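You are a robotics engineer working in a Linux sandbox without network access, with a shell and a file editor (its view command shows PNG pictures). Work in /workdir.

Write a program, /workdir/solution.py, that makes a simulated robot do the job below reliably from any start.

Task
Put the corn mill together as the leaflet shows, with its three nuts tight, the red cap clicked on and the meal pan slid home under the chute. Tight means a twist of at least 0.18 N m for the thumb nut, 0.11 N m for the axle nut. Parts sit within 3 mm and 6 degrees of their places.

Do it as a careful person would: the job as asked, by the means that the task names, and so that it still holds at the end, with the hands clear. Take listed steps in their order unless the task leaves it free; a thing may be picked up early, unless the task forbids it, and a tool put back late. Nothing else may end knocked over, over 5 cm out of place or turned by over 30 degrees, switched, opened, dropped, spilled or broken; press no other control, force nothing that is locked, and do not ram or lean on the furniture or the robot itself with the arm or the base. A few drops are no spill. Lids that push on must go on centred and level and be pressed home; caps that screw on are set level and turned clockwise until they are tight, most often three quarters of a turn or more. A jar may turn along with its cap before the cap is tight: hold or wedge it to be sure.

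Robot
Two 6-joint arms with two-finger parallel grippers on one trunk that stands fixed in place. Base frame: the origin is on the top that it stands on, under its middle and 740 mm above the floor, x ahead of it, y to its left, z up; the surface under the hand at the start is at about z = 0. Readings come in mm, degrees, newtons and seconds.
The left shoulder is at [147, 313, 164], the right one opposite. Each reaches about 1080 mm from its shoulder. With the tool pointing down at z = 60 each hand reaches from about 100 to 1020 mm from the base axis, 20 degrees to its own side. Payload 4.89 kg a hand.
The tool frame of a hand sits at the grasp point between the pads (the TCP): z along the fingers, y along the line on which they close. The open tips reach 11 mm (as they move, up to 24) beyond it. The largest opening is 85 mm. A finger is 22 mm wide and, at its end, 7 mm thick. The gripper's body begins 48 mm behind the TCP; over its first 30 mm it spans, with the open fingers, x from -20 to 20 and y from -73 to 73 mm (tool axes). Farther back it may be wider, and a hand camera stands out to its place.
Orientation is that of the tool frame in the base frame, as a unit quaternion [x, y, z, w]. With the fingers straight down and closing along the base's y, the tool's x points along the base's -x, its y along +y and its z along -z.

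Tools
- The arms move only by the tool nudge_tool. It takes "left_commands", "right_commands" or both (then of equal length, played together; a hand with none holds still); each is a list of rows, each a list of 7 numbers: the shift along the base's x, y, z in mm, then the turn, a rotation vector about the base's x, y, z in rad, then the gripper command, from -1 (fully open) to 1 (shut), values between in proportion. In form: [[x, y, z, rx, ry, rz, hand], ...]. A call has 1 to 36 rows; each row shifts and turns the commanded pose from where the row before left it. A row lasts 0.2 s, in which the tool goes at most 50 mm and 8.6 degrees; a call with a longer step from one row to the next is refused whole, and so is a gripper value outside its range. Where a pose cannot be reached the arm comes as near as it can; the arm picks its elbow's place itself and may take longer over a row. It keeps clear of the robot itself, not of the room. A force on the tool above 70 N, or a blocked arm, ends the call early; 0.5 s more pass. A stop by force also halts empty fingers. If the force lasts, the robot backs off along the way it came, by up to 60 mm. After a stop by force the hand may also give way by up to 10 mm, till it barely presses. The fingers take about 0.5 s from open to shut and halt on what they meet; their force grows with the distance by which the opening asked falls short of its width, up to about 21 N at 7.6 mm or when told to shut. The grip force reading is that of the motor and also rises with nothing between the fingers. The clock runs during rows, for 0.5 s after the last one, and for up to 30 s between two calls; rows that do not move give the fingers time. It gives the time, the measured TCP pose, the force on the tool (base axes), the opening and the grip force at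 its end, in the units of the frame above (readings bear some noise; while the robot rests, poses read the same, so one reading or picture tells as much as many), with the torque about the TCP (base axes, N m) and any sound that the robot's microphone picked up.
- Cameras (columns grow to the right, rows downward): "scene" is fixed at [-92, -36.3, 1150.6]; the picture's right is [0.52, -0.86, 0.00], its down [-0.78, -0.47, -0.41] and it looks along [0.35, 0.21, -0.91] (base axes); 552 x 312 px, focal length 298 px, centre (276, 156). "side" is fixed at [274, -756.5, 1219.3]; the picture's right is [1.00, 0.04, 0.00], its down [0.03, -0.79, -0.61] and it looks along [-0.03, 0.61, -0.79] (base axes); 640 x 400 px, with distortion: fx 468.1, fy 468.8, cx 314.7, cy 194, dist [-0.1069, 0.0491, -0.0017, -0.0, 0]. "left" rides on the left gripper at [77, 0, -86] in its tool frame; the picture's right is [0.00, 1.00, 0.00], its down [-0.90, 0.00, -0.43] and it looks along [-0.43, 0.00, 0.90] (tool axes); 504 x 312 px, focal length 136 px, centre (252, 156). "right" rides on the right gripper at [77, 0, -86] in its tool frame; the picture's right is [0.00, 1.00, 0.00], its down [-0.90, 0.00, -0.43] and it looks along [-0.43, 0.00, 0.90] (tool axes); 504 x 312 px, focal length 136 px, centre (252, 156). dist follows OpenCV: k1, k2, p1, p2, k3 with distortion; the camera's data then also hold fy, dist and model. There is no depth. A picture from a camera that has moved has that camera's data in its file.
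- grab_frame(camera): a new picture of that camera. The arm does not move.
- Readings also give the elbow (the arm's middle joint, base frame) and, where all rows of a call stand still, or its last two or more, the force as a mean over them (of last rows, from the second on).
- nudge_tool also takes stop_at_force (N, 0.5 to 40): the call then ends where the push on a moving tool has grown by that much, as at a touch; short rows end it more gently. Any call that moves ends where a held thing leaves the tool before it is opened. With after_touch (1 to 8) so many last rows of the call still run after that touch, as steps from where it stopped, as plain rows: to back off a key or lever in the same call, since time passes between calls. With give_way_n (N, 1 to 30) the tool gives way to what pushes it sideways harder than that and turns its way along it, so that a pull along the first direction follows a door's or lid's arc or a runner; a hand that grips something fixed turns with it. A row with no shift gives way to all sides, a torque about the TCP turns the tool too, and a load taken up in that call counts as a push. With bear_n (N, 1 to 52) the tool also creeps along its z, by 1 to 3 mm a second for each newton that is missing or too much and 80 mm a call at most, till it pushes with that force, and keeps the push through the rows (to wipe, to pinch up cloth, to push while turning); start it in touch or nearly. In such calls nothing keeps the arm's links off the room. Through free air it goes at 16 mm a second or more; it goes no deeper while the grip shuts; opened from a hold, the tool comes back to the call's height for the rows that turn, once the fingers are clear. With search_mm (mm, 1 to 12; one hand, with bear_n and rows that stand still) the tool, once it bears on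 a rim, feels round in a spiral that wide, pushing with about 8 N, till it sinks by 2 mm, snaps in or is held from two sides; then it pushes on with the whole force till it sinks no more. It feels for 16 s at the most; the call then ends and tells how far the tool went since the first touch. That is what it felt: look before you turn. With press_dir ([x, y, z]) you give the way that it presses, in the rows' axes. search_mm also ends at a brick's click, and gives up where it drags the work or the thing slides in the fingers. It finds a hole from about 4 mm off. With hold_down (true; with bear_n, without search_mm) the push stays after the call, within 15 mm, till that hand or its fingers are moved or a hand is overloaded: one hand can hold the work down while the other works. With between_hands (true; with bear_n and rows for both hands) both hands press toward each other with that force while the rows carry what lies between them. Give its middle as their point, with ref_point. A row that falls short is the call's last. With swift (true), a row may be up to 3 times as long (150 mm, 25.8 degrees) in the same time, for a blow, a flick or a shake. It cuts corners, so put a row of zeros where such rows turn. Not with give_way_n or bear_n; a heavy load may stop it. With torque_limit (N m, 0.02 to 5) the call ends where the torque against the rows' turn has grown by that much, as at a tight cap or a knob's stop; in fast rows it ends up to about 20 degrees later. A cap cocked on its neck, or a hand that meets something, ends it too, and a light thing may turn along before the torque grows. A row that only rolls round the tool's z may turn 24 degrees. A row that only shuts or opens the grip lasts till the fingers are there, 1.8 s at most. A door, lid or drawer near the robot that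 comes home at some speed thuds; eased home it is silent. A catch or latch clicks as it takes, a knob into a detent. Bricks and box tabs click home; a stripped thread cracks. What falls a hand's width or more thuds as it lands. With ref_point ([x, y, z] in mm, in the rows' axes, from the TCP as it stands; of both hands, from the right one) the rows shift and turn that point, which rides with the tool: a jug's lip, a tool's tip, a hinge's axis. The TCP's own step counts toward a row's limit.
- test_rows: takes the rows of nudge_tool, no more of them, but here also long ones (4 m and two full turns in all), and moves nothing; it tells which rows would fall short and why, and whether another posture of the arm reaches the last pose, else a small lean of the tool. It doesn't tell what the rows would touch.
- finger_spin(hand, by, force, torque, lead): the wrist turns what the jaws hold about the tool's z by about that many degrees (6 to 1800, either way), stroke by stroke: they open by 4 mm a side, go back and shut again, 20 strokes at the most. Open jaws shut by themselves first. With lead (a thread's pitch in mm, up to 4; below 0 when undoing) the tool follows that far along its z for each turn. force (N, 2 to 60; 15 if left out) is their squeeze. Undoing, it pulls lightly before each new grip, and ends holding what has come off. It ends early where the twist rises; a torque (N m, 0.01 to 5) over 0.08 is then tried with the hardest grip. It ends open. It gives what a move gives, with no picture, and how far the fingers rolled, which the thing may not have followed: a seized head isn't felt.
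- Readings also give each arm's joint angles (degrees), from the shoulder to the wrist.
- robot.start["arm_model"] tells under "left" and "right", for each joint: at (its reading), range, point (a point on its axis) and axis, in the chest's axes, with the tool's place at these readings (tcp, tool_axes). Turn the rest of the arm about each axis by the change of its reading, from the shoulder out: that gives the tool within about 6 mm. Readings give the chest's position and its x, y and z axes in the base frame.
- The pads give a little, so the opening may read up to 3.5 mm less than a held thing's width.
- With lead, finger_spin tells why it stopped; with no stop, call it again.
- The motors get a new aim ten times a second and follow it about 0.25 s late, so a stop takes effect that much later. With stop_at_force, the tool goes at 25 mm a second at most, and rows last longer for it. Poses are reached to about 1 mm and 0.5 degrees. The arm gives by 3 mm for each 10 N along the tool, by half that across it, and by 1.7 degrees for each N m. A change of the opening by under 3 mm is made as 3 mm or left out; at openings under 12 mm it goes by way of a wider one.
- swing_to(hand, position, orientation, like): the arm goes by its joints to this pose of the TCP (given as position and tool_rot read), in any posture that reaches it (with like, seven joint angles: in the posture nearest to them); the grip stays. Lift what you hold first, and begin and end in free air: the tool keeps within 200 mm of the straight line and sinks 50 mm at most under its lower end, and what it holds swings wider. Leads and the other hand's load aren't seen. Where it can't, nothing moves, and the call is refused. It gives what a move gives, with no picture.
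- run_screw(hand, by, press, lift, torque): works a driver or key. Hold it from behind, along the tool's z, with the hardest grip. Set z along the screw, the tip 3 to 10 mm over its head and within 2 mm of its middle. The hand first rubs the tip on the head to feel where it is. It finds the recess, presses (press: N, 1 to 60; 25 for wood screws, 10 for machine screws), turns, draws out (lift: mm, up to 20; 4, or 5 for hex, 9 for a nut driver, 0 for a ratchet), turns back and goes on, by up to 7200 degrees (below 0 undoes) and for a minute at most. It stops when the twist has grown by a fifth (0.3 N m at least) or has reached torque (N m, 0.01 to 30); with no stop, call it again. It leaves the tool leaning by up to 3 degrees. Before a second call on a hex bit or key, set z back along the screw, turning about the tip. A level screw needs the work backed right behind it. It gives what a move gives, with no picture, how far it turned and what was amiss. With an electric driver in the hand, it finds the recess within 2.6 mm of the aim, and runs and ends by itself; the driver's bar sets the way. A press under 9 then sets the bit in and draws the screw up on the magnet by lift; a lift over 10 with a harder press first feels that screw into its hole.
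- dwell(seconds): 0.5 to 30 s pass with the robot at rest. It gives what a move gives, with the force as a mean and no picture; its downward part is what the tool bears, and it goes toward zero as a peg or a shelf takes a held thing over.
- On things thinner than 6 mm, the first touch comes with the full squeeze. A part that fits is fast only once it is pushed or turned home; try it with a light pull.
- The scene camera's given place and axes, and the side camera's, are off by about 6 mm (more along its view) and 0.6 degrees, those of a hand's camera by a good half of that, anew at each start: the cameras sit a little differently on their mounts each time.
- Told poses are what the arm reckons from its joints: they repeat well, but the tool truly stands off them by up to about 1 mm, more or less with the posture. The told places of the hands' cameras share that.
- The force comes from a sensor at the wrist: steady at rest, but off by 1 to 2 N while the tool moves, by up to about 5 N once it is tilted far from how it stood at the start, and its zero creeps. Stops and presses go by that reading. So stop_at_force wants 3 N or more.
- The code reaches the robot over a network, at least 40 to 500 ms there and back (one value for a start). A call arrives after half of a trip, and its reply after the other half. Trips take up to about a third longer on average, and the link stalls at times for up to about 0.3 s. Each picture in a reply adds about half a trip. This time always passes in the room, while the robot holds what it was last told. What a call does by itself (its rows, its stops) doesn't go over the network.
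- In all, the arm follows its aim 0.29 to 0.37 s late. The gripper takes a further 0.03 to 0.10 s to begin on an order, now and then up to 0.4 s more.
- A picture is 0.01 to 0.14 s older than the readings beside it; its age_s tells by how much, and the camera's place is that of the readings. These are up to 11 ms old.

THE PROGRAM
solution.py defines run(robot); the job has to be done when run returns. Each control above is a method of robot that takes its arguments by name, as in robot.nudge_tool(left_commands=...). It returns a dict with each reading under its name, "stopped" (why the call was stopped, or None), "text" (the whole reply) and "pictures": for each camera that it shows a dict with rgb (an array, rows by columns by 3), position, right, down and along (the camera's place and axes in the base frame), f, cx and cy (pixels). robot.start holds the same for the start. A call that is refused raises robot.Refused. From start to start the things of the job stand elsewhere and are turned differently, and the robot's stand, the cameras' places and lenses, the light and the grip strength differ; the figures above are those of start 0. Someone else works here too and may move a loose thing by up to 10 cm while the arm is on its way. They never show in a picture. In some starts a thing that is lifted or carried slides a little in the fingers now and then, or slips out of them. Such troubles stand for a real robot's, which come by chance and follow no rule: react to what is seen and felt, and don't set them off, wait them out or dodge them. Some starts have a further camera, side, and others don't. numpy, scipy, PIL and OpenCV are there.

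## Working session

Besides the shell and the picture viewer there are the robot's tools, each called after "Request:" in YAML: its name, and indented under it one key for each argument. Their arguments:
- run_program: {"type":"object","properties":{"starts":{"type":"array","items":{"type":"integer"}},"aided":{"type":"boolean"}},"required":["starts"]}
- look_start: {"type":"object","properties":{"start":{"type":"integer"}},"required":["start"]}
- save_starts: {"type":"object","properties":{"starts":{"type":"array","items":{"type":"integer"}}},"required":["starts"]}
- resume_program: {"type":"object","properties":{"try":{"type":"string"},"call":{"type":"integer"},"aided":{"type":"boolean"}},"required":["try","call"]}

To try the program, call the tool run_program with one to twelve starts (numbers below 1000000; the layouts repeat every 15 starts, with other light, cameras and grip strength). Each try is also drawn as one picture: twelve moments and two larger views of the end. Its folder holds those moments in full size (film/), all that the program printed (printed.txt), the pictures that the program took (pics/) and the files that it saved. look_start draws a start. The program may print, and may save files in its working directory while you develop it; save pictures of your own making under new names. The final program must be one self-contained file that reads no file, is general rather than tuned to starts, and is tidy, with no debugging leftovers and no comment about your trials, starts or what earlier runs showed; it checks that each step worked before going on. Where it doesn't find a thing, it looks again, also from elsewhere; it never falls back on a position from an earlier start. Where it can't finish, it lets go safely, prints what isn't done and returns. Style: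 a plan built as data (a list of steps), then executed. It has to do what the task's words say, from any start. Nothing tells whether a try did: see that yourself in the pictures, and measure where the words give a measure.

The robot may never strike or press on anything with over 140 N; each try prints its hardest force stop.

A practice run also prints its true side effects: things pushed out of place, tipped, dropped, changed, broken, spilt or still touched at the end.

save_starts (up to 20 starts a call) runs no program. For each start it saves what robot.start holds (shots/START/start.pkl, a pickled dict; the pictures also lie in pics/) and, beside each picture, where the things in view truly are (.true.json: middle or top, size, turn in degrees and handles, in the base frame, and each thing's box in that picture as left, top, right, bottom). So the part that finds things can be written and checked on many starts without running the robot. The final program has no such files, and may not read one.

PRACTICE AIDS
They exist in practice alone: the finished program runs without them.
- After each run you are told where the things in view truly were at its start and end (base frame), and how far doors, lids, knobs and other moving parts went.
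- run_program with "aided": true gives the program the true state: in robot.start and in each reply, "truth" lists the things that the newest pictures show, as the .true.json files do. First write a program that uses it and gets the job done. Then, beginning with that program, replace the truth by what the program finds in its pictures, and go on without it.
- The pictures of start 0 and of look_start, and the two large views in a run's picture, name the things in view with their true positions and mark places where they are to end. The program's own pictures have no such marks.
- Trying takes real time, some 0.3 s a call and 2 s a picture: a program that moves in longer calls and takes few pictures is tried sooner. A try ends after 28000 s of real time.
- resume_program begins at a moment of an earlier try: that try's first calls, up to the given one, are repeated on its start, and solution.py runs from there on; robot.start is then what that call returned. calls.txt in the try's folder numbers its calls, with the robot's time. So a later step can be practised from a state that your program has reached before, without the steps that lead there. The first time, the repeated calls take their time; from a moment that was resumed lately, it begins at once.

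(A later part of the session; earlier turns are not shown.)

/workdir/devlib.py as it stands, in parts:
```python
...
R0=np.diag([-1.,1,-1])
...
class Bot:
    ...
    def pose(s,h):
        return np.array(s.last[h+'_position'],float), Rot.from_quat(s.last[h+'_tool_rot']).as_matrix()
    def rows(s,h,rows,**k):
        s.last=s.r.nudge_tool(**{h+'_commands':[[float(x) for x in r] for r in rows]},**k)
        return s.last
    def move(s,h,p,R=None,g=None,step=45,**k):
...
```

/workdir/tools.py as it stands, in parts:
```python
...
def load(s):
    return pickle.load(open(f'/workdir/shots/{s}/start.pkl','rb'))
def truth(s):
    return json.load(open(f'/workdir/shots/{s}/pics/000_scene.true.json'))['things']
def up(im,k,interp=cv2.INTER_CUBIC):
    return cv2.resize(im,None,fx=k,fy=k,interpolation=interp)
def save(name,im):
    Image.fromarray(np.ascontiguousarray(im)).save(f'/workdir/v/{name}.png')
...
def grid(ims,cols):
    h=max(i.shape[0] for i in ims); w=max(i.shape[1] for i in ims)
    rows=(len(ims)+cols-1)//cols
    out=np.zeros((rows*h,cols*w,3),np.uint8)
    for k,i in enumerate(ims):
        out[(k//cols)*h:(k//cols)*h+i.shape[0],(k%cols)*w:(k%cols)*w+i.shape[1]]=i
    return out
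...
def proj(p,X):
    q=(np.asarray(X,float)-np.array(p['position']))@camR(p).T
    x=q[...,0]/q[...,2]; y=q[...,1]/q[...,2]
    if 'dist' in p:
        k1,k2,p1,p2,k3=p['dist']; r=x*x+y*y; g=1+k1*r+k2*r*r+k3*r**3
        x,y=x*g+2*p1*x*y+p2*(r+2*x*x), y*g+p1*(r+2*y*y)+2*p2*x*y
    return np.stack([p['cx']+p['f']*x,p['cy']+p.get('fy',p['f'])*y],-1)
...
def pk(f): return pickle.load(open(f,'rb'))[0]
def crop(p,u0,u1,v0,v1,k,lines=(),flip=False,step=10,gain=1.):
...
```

```bash
cd /workdir; python3 -c "
from tools import *
d='runs/005_start14/'
ims=[pk(d+f'{n}.pkl')['rgb'][::-1,::-1] for n in ('g_side','g_85','g_60','g_40','g_20','g_0')]
save('a',grid([up(i[60:300,130:380],2) for i in ims],3))
fs=sorted(glob.glob(d+'p_*.pkl'))
T=truth(14)
ims=[]
for f in fs:
    p=pk(f); i=int(f.split('_')[-2]); c=T[i]['centre']
    if 'crank_9' in f: pass
    u,v=proj(p,c); s=60 if T[i]['size'][0]>100 else 30
    if T[i]['size'][0]>100: continue
    s=36
    im=cv2.getRectSubPix(p['rgb'],(2*s,2*s),(float(u),float(v)))
    im=up(im,3.6); cv2.putText(im,f.split('/')[-1][2:-4],(3,12),0,.45,(0,0,255),1)
    ims.append(im)
save('b',grid(ims,6))
"
```

```text
(no output)
```

View /workdir/v/a.png

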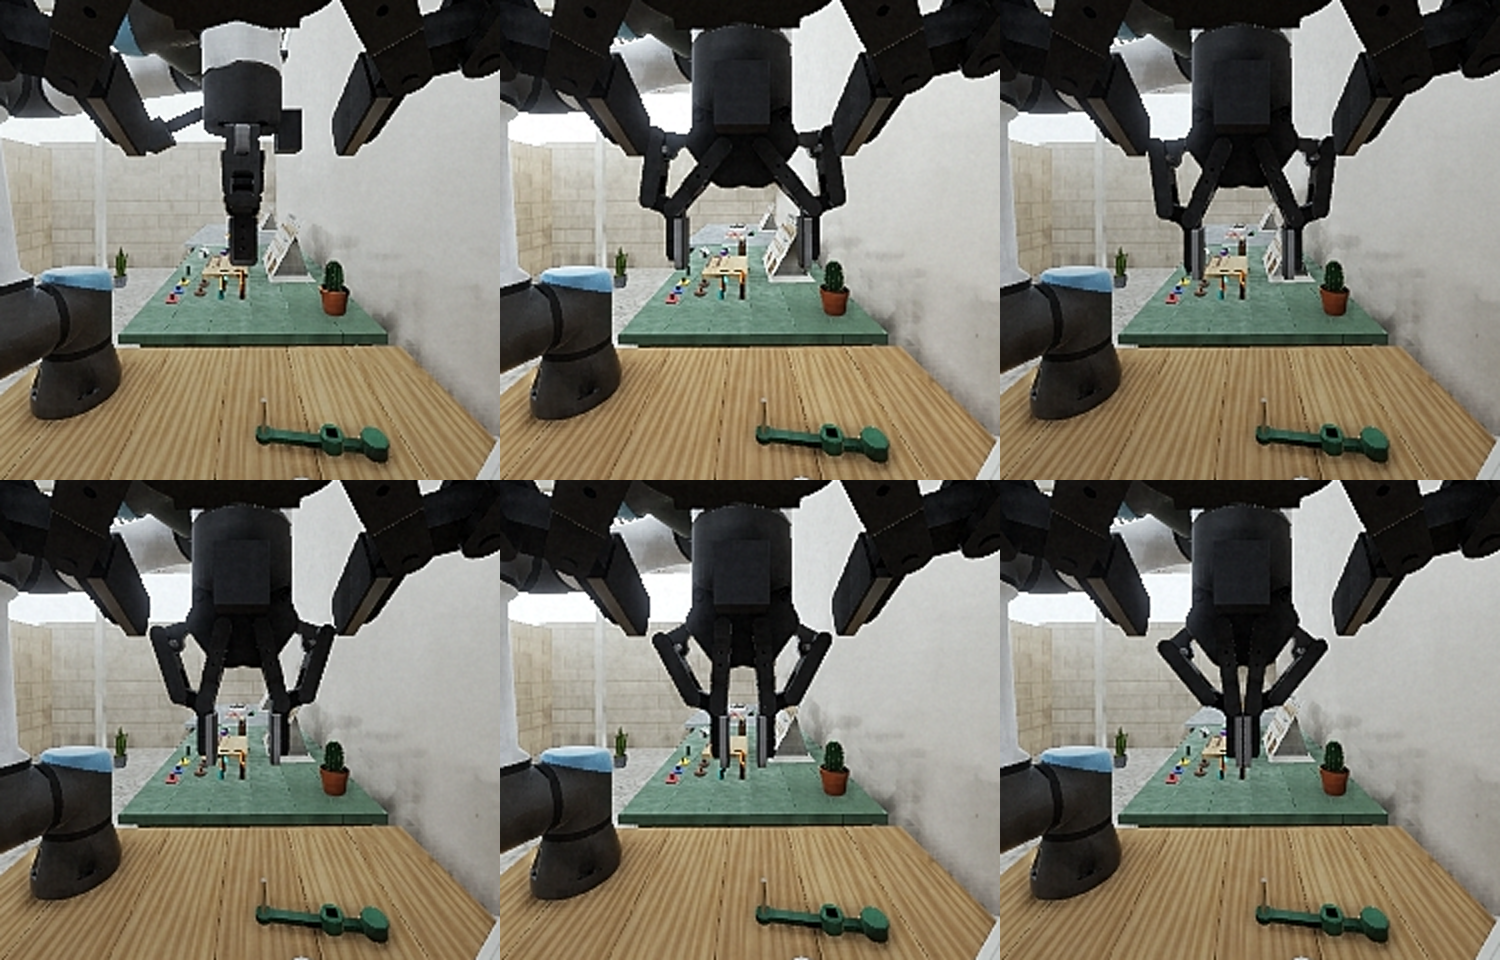

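View /workdir/v/b.png

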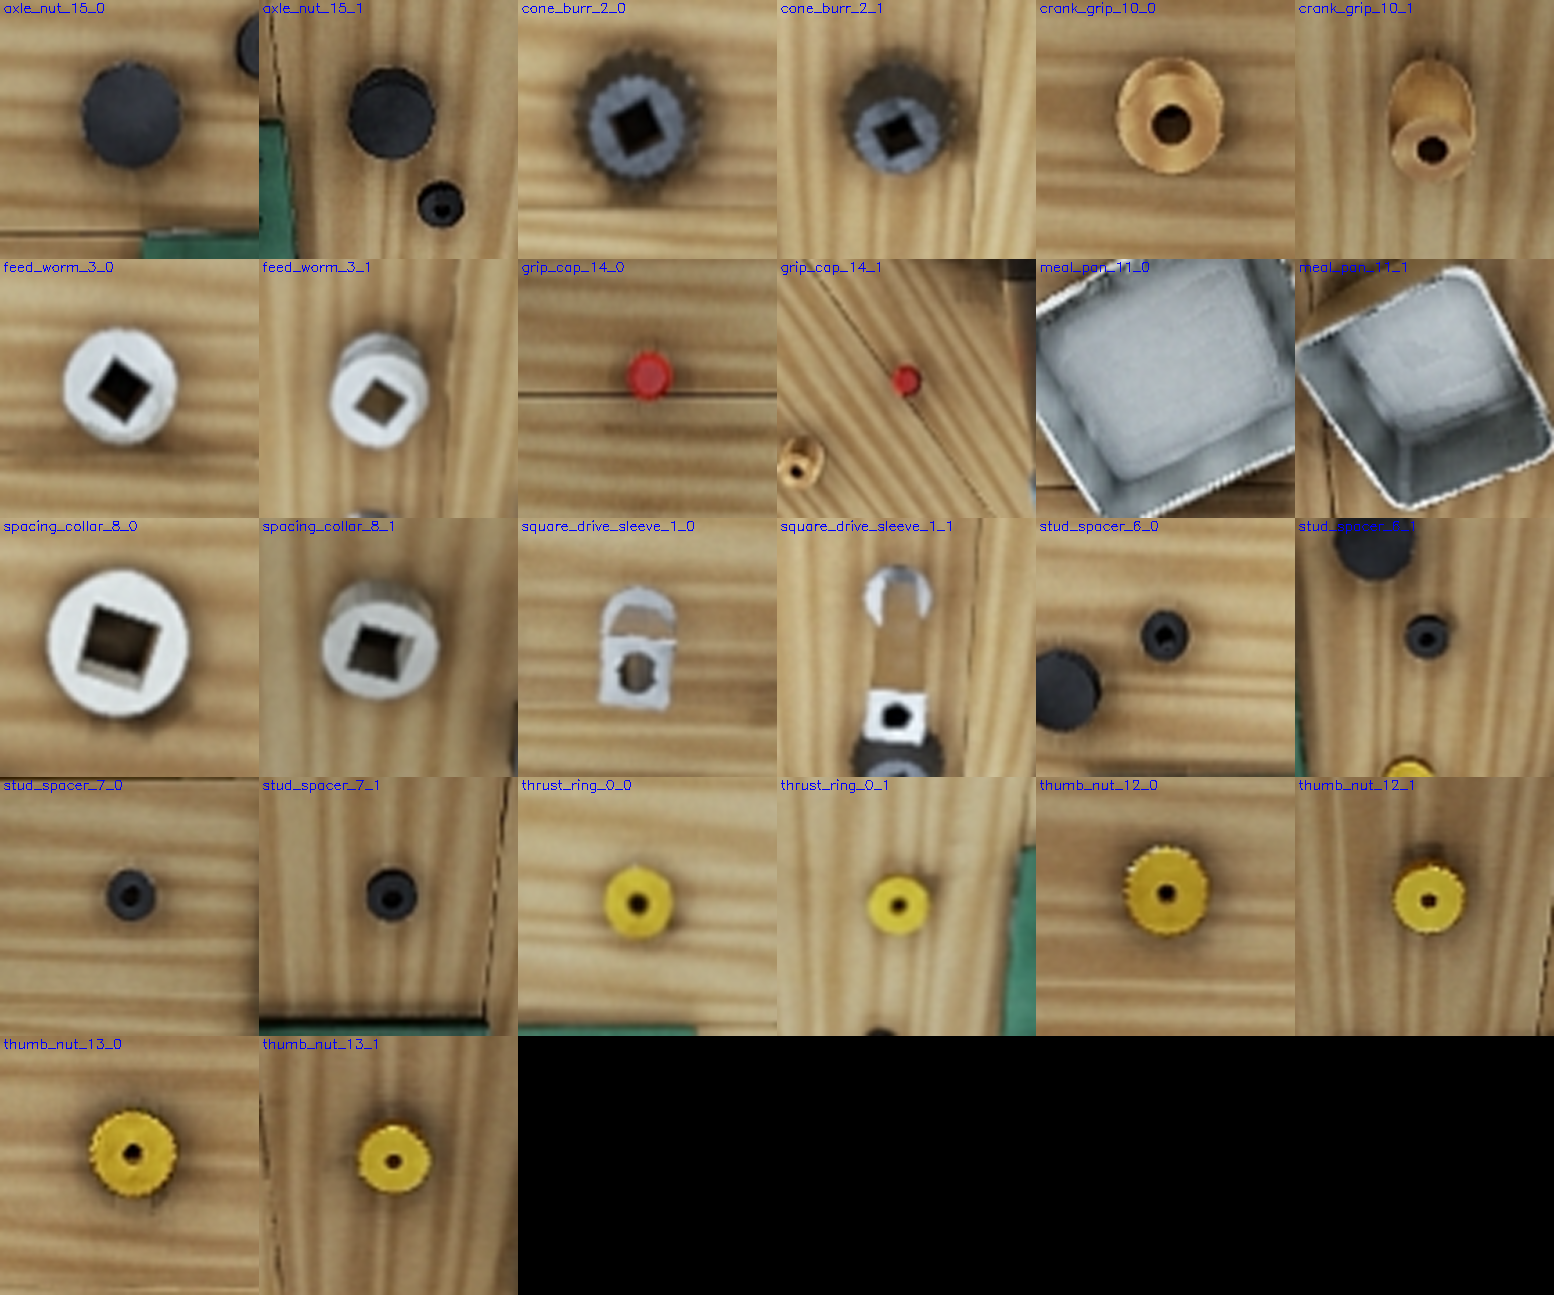

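```bash
cd /workdir; python3 -c "
from tools import *
d='runs/005_start14/'
fs=[d+f'p_{n}_{k}.pkl' for n in ('burr_ring_4','corn_hopper_5','mill_crank_9','meal_pan_11') for k in (0,1)]
save('a',grid([up(pk(f)['rgb'][0:240,92:412],1.7) for f in fs],3))
fs=sorted(glob.glob(d+'mill_*.pkl'))
save('b',grid([up(pk(f)['rgb'][0:240,92:412],1.25) for f in fs],4))
"
```

```text
(no output)
```

View /workdir/v/a.png

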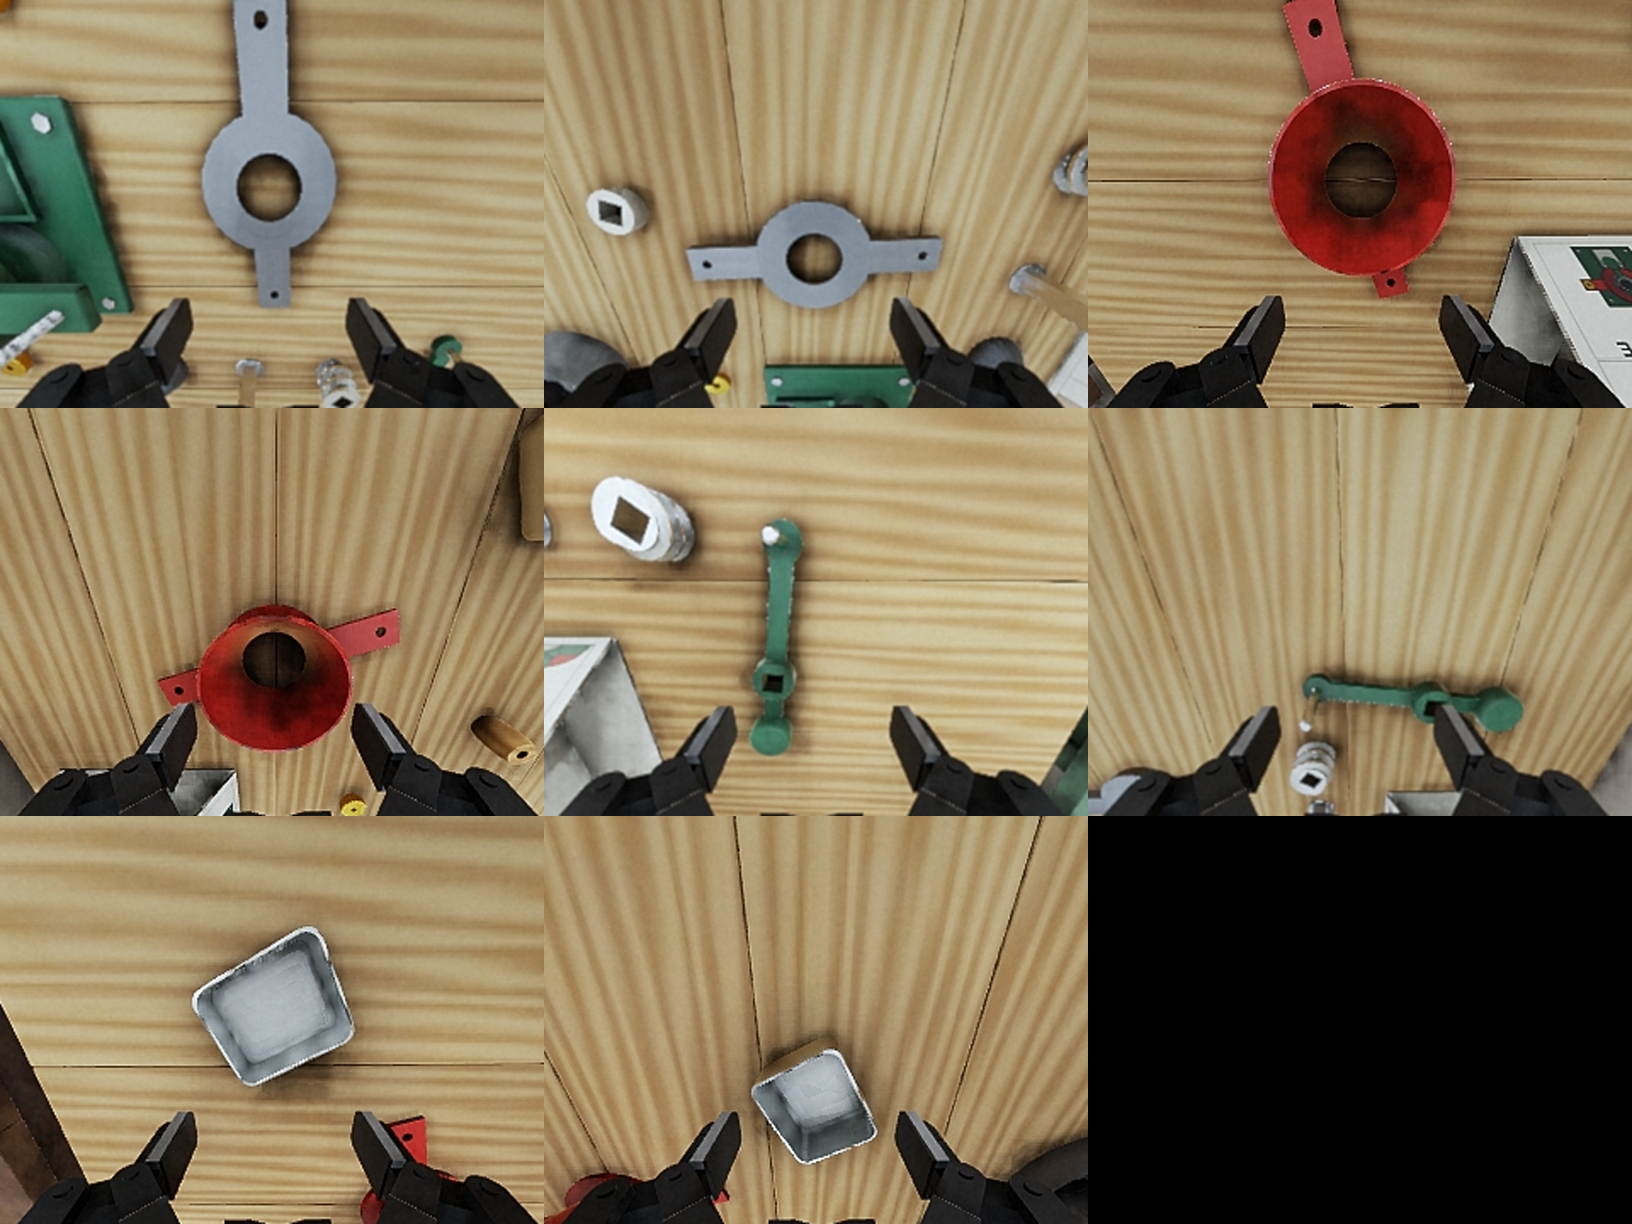

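View /workdir/v/b.png

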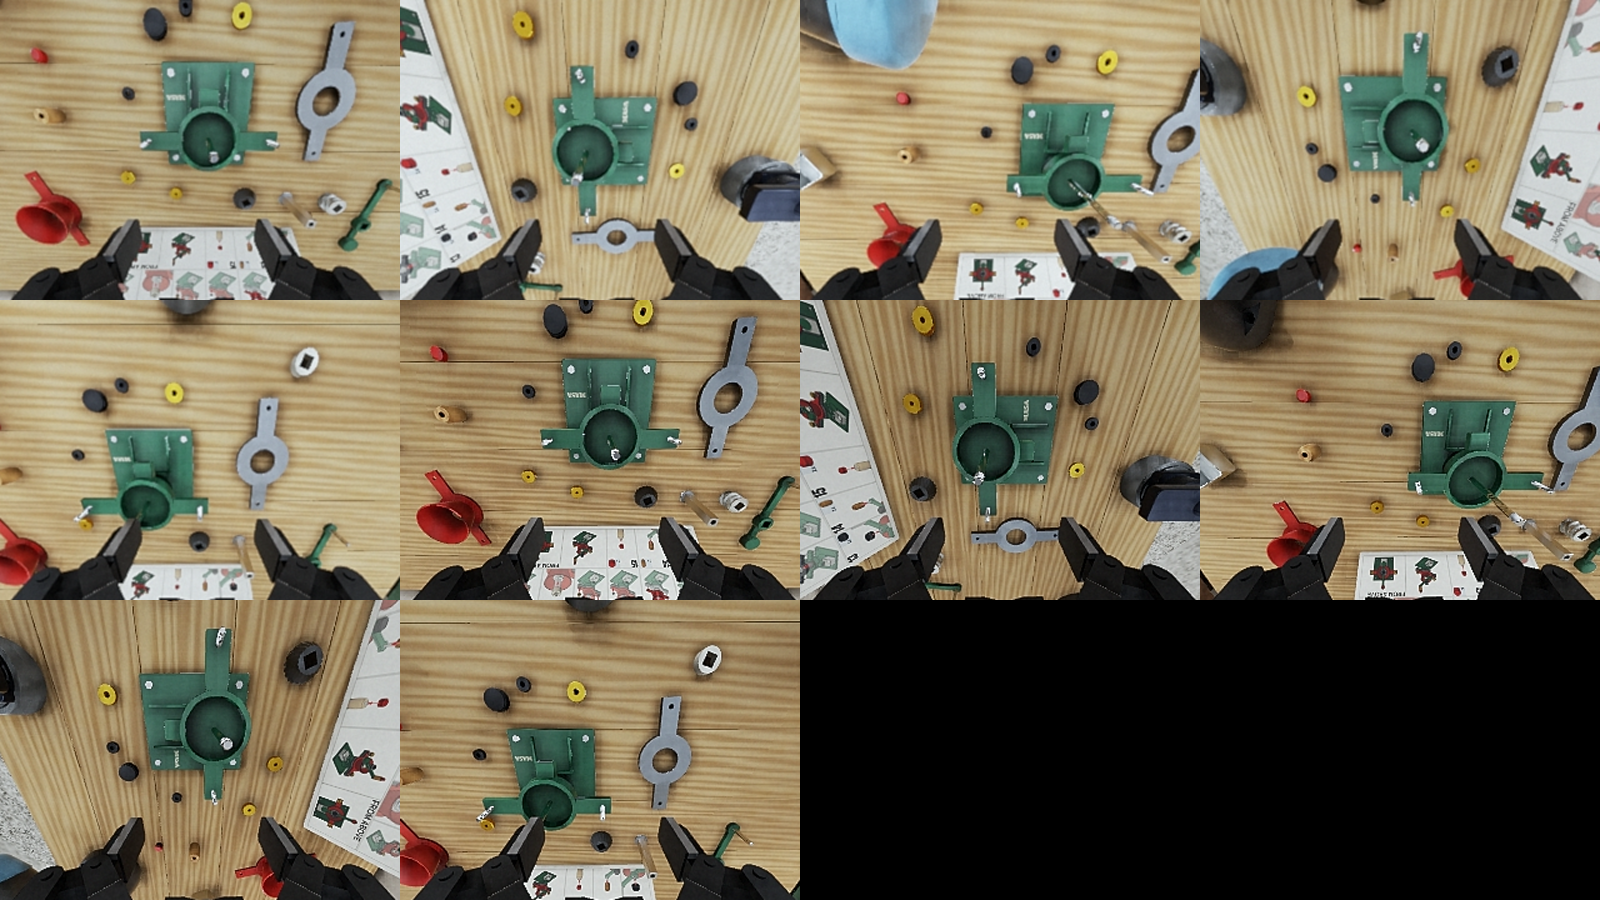

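```bash
cd /workdir; python3 -c "
from tools import *
ims=[]
for s in (0,1,2,3,5,6,8,10,13):
    p=load(s)['pictures']['side']; im=p['rgb'].copy()
    q=proj(p,[[0,0,0],[0,0,200],[0,0,400]]).astype(np.int32)
    for a in q: cv2.circle(im,tuple(int(x) for x in a),2,(255,0,0),-1)
    cv2.putText(im,str(s),(5,20),0,.7,(255,0,0),2)
    ims.append(cv2.resize(im,(540,338)))
save('a',grid(ims,3))
"
```

```text
(no output)
```

View /workdir/v/a.png

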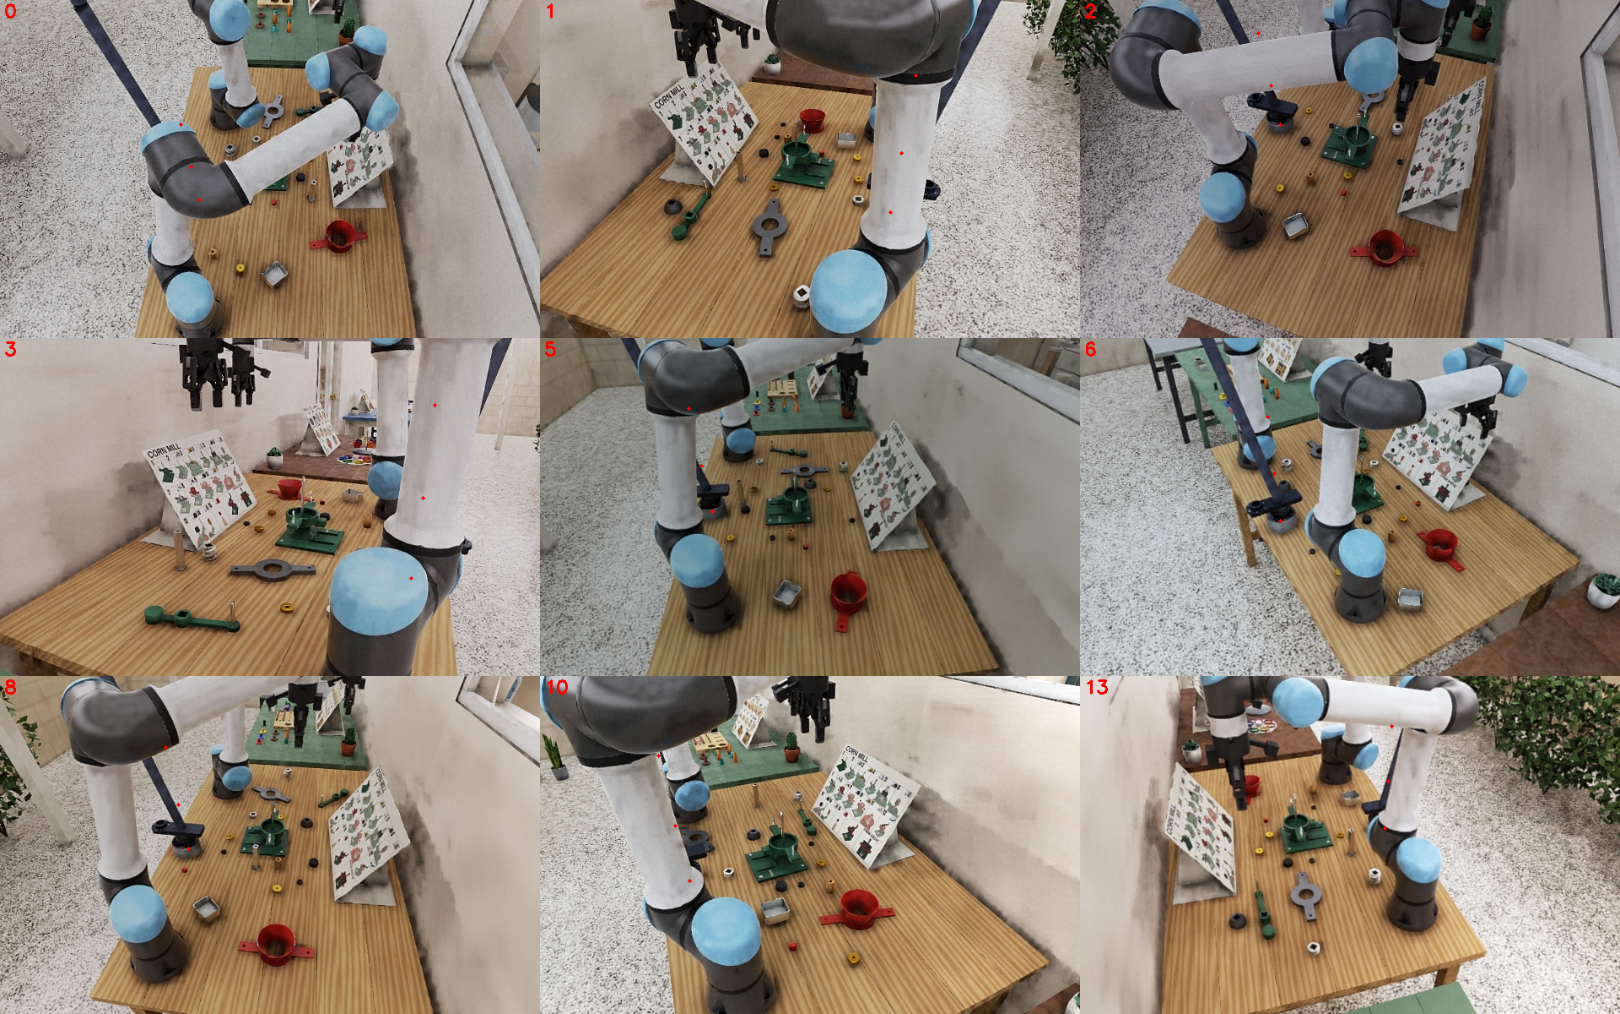

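```bash
cd /workdir; cat >> tools.py <<'EOF'
def box(x0,x1,y0,y1,z0,z1):
    a=[[x0,y0],[x1,y0],[x1,y1],[x0,y1],[x0,y0]]
    return [np.array([[x,y,z] for x,y in a],float) for z in (z0,z1)]+[np.array([[x,y,z0],[x,y,z1]],float) for x,y in a[:4]]
def circ(c,r,z,n=48):
    a=np.linspace(0,2*np.pi,n+1); return np.c_[c[0]+r*np.cos(a),c[1]+r*np.sin(a),np.full(n+1,z)]
def plane_view(p,o,e1,e2,r1,r2,res):
    A,B=np.meshgrid(np.arange(r1[0],r1[1],res),np.arange(r2[0],r2[1],res))
    uv=(proj(p,np.array(o)+A[...,None]*np.array(e1)+B[...,None]*np.array(e2))-.5).astype(np.float32)
    im=cv2.remap(p['rgb'],uv[...,0],uv[...,1],cv2.INTER_CUBIC)
    im=(255*(im/255.)**.55).astype(np.uint8)
    for a in range(-(-int(r1[0])//10)*10,int(r1[1]),10):
        x=int((a-r1[0])/res); cv2.line(im,(x,0),(x,im.shape[0]),(0,255,255) if a else (255,0,0),1) if a%20==0 else None; cv2.putText(im,str(a),(x+2,12),0,.35,(255,0,0),1) if a%20==0 else None
    for a in range(-(-int(r2[0])//10)*10,int(r2[1]),10):
        y=int((a-r2[0])/res); cv2.line(im,(0,y),(im.shape[1],y),(0,255,255) if a else (255,0,0),1) if a%20==0 else None; cv2.putText(im,str(a),(2,y-2),0,.35,(255,0,0),1) if a%20==0 else None
    return im
EOF
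python3 -c "
from tools import *
d='runs/005_start14/'
ims=[]
for n in ('g_side','g_85','g_40','g_20'):
    p,r=pickle.load(open(d+n+'.pkl','rb'))
    ims.append(plane_view(p,r['left_position'],[-1,0,0] if n=='g_side' else [1,0,0],[0,0,-1],(-75,110) if n=='g_side' else (-90,90),(-170,35),.4))
save('a',grid(ims,4))
P=[pk(f'runs/004_start0/m{k}.pkl') for k in range(13)]
L=[circ([0,0],55,0),circ([0,0],52,45)]+box(-95,45,-25,25,55,110)
save('b',grid([crop(P[1],344,504,0,120,3,L,step=20),crop(P[3],0,200,120,240,3,L,step=20),crop(P[9],364,504,60,220,3,L,step=20),crop(P[4],240,400,160,280,3,L,step=20)],3))
"
```

```text
Traceback (most recent call last):
  File "<string>", line 7, in <module>
    ims.append(plane_view(p,r['left_position'],[-1,0,0] if n=='g_side' else [1,0,0],[0,0,-1],(-75,110) if n=='g_side' else (-90,90),(-170,35),.4))
                            ~^^^^^^^^^^^^^^^^^
KeyError: 'left_position'
```

View /workdir/v/a.png

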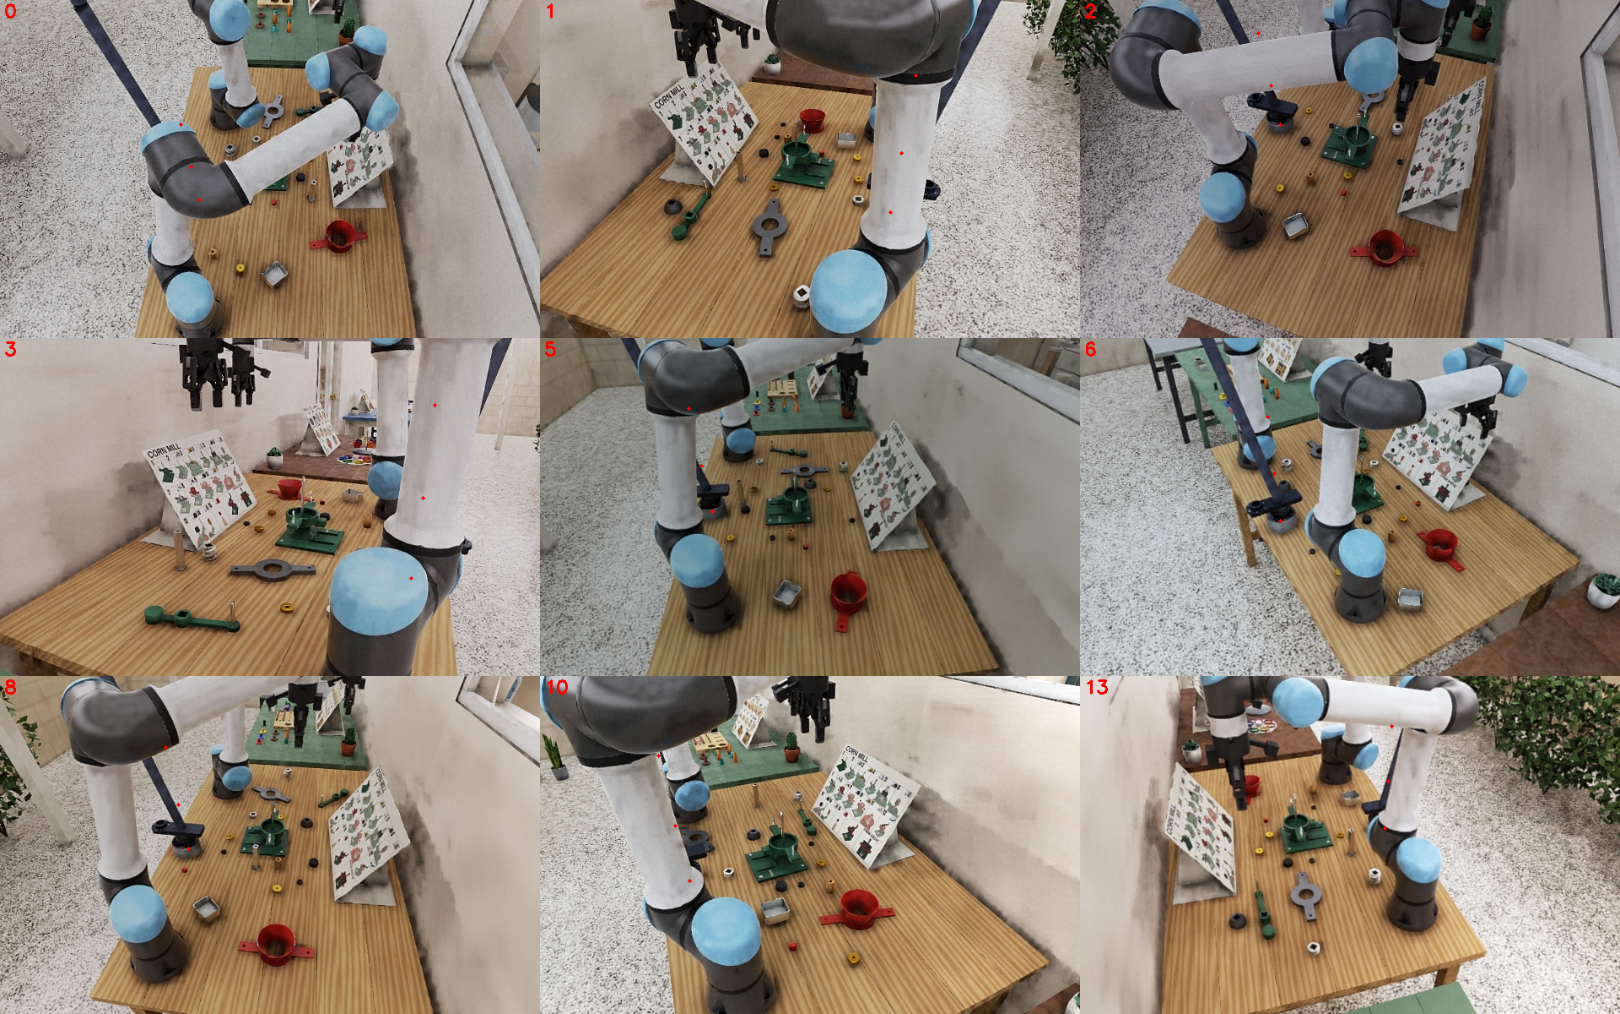

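View /workdir/v/b.png

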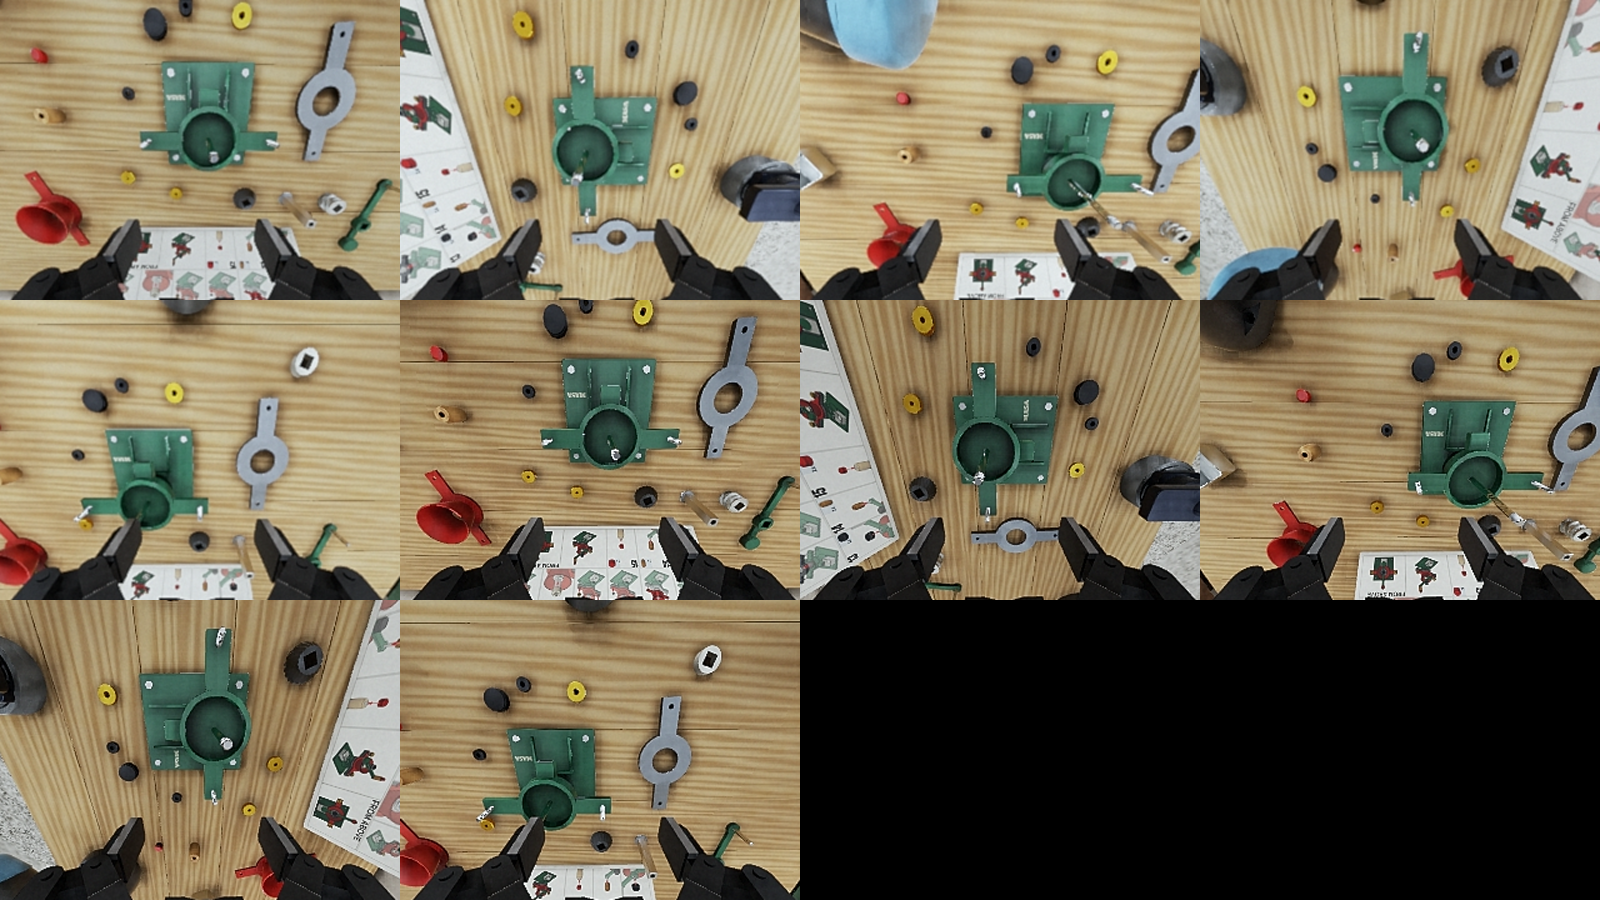

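```bash
cd /workdir; rm v/a.png v/b.png; python3 -c "
from tools import *
d='runs/005_start14/'
ims=[]
for n in ('g_side','g_85','g_40','g_20'):
    p,r=pickle.load(open(d+n+'.pkl','rb'))
    o=[380,150,330] if n=='g_side' else [380,100,330]
    ims.append(plane_view(p,o,[-1,0,0] if n=='g_side' else [1,0,0],[0,0,-1],(-70,110) if n=='g_side' else (-90,90),(-170,35),.45))
print(r.keys())
P=[pk(f'runs/004_start0/m{k}.pkl') for k in range(13)]
L=[circ([0,0],55,0),circ([0,0],52,45)]+box(-95,45,-25,25,55,110)
b=grid([crop(P[1],374,504,0,120,3,L,step=20),crop(P[3],60,190,120,240,3,L,step=20),crop(P[9],374,504,60,220,3,L,step=20),crop(P[4],240,370,160,280,3,L,step=20)],4)
save('a',grid([grid(ims,4),b],1))
"
```

```text
dict_keys(['stopped', 'text', 'taken', 'truth'])
```

View /workdir/v/a.png

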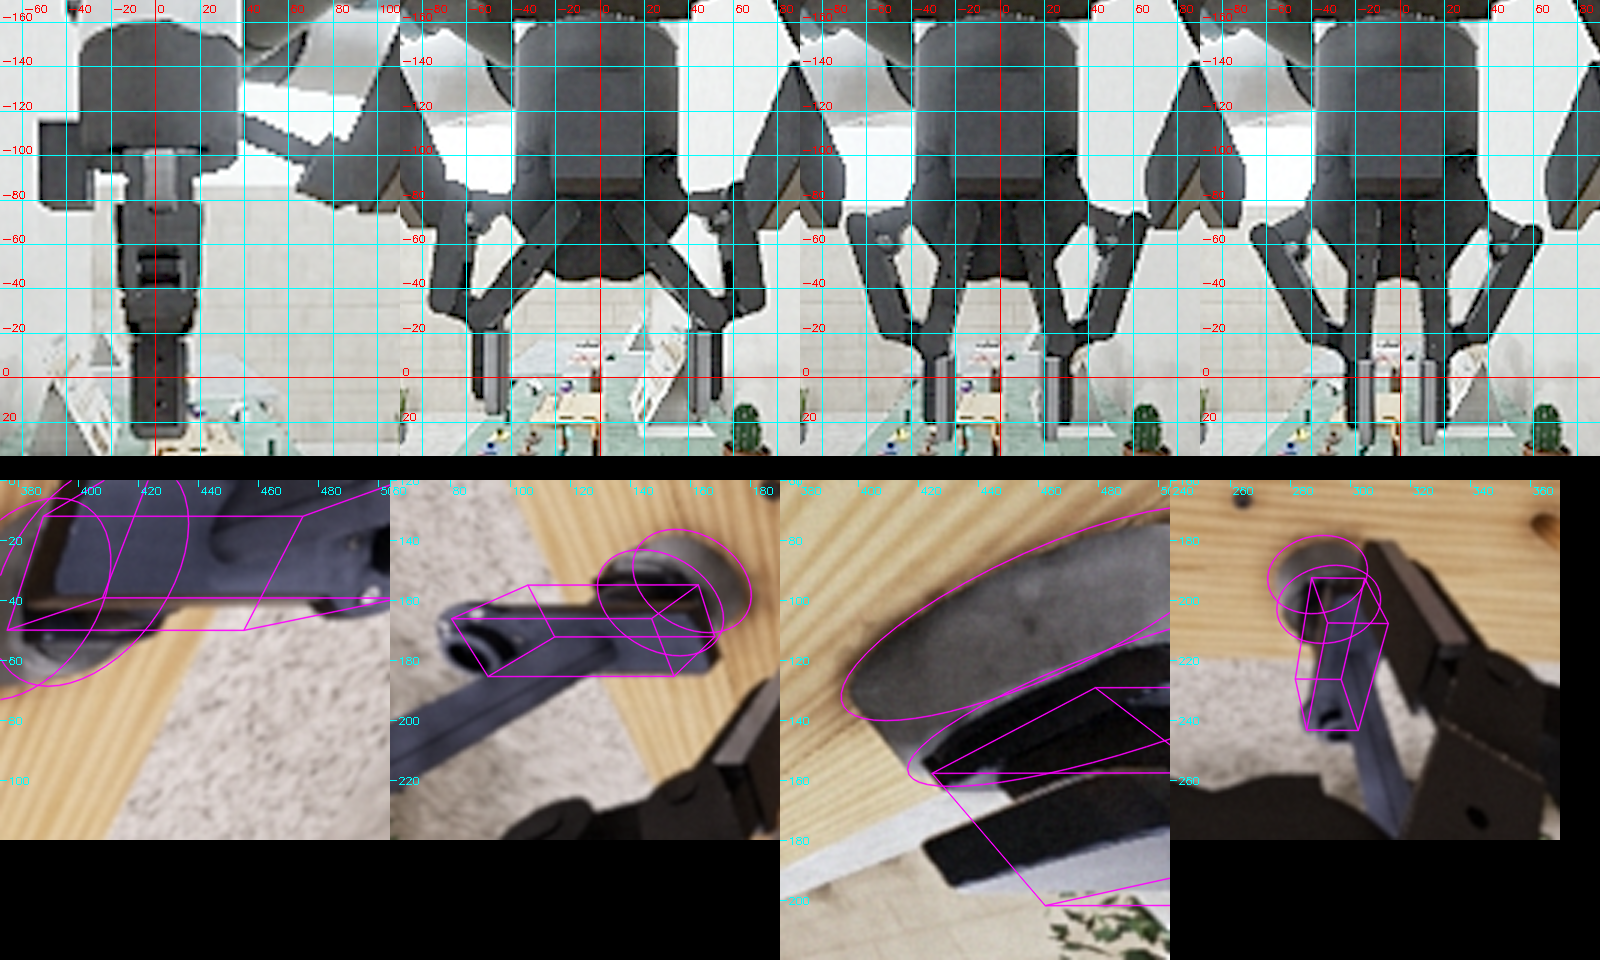

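```bash
cd /workdir; cat devlib.py > solution.py; cat >> solution.py <<'EOF'
def run(robot):
    b=Bot(robot)
    def show(r,*keys):
        print({k:v for k,v in r.items() if k not in('text','truth','pictures')})
    b.move('right',[400,-300,200],R0)
    b.move('left',[400,300,300],R0)
    p=b.pose('right')[0]
    t=time.time()
    r=robot.test_rows(right_commands=[[192-p[0],-336-p[1],0,0,0,0,-1],[0,0,-180,0,0,0,-1]]); print(r['text']); show(r); print(time.time()-t)
    r=robot.test_rows(right_commands=[[0,0,-100,0,0,0,-1]]); print(r['text']); show(r)
    r=robot.test_rows(right_commands=[[70-p[0],-p[1],0,0,0,0,-1],[0,0,-180,0,0,0,-1]]); print(r['text'])
    r=robot.test_rows(right_commands=[[0,600,100,0,0,0,-1]]); print(r['text'])
    r=robot.test_rows(right_commands=[[0,0,0,0,0,3.3,-1]]); print(r['text'])
    # precision
    tgt=np.array([380,-330,100.]); r=b.move('right',tgt,R0)
    def err(): 
        p,R=b.pose('right'); return np.round(p-tgt,2), np.round(np.degrees(Rot.from_matrix(R@R0.T).as_rotvec()),2), b.last['clock'], b.last['right_contact_force']
    print('arrive',err())
    b.rows('right',[[0,0,0,0,0,0,-1]]); print('zero row',err())
    b.rows('right',[[0,0,0,0,0,0,-1]]*3); print('zero rows',err())
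    for i in range(4):
        b.move('right',tgt,R0); print('corr',err())
    for d in (0.2,0.2,0.2,0.5,-0.5,1,-1,3,-3):
        b.rows('right',[[d,0,0,0,0,0,-1]]); print('dx',d,err())
    for d in (0.2,0.2,-0.5,1,-1):
        b.rows('right',[[0,d,d,0,0,0,-1]]); print('dyz',d,err())
    for w in (60,50,48,47,40,36,30,20,10,5):
        r=b.rows('right',[[0,0,0,0,0,0,1-2*w/85]]); print(w,r['right_gripper_width'],r['clock'])
    b.move('right',[380,-330,34],R0,g=1-2*20/85)
    r=b.rows('right',[[0,0,-3,0,0,0,b.g['right']]]*6,stop_at_force=4); print(r['text'])
    r=robot.dwell(seconds=0.5); print(r['text'])
    b.rows('right',[[0,0,10,0,0,0,b.g['right']]])
    r=b.rows('right',[[0,0,-1,0,0,0,b.g['right']]]*16,stop_at_force=4); print(r['stopped'],r['right_position'],r['right_contact_force'],r['clock'])
    r=b.rows('right',[[0,0,0,0,0,0,b.g['right']]]*8,bear_n=10); print(r['text'])
    b.move('right',[380,-330,200],R0)
EOF
```

```text
(no output)
```

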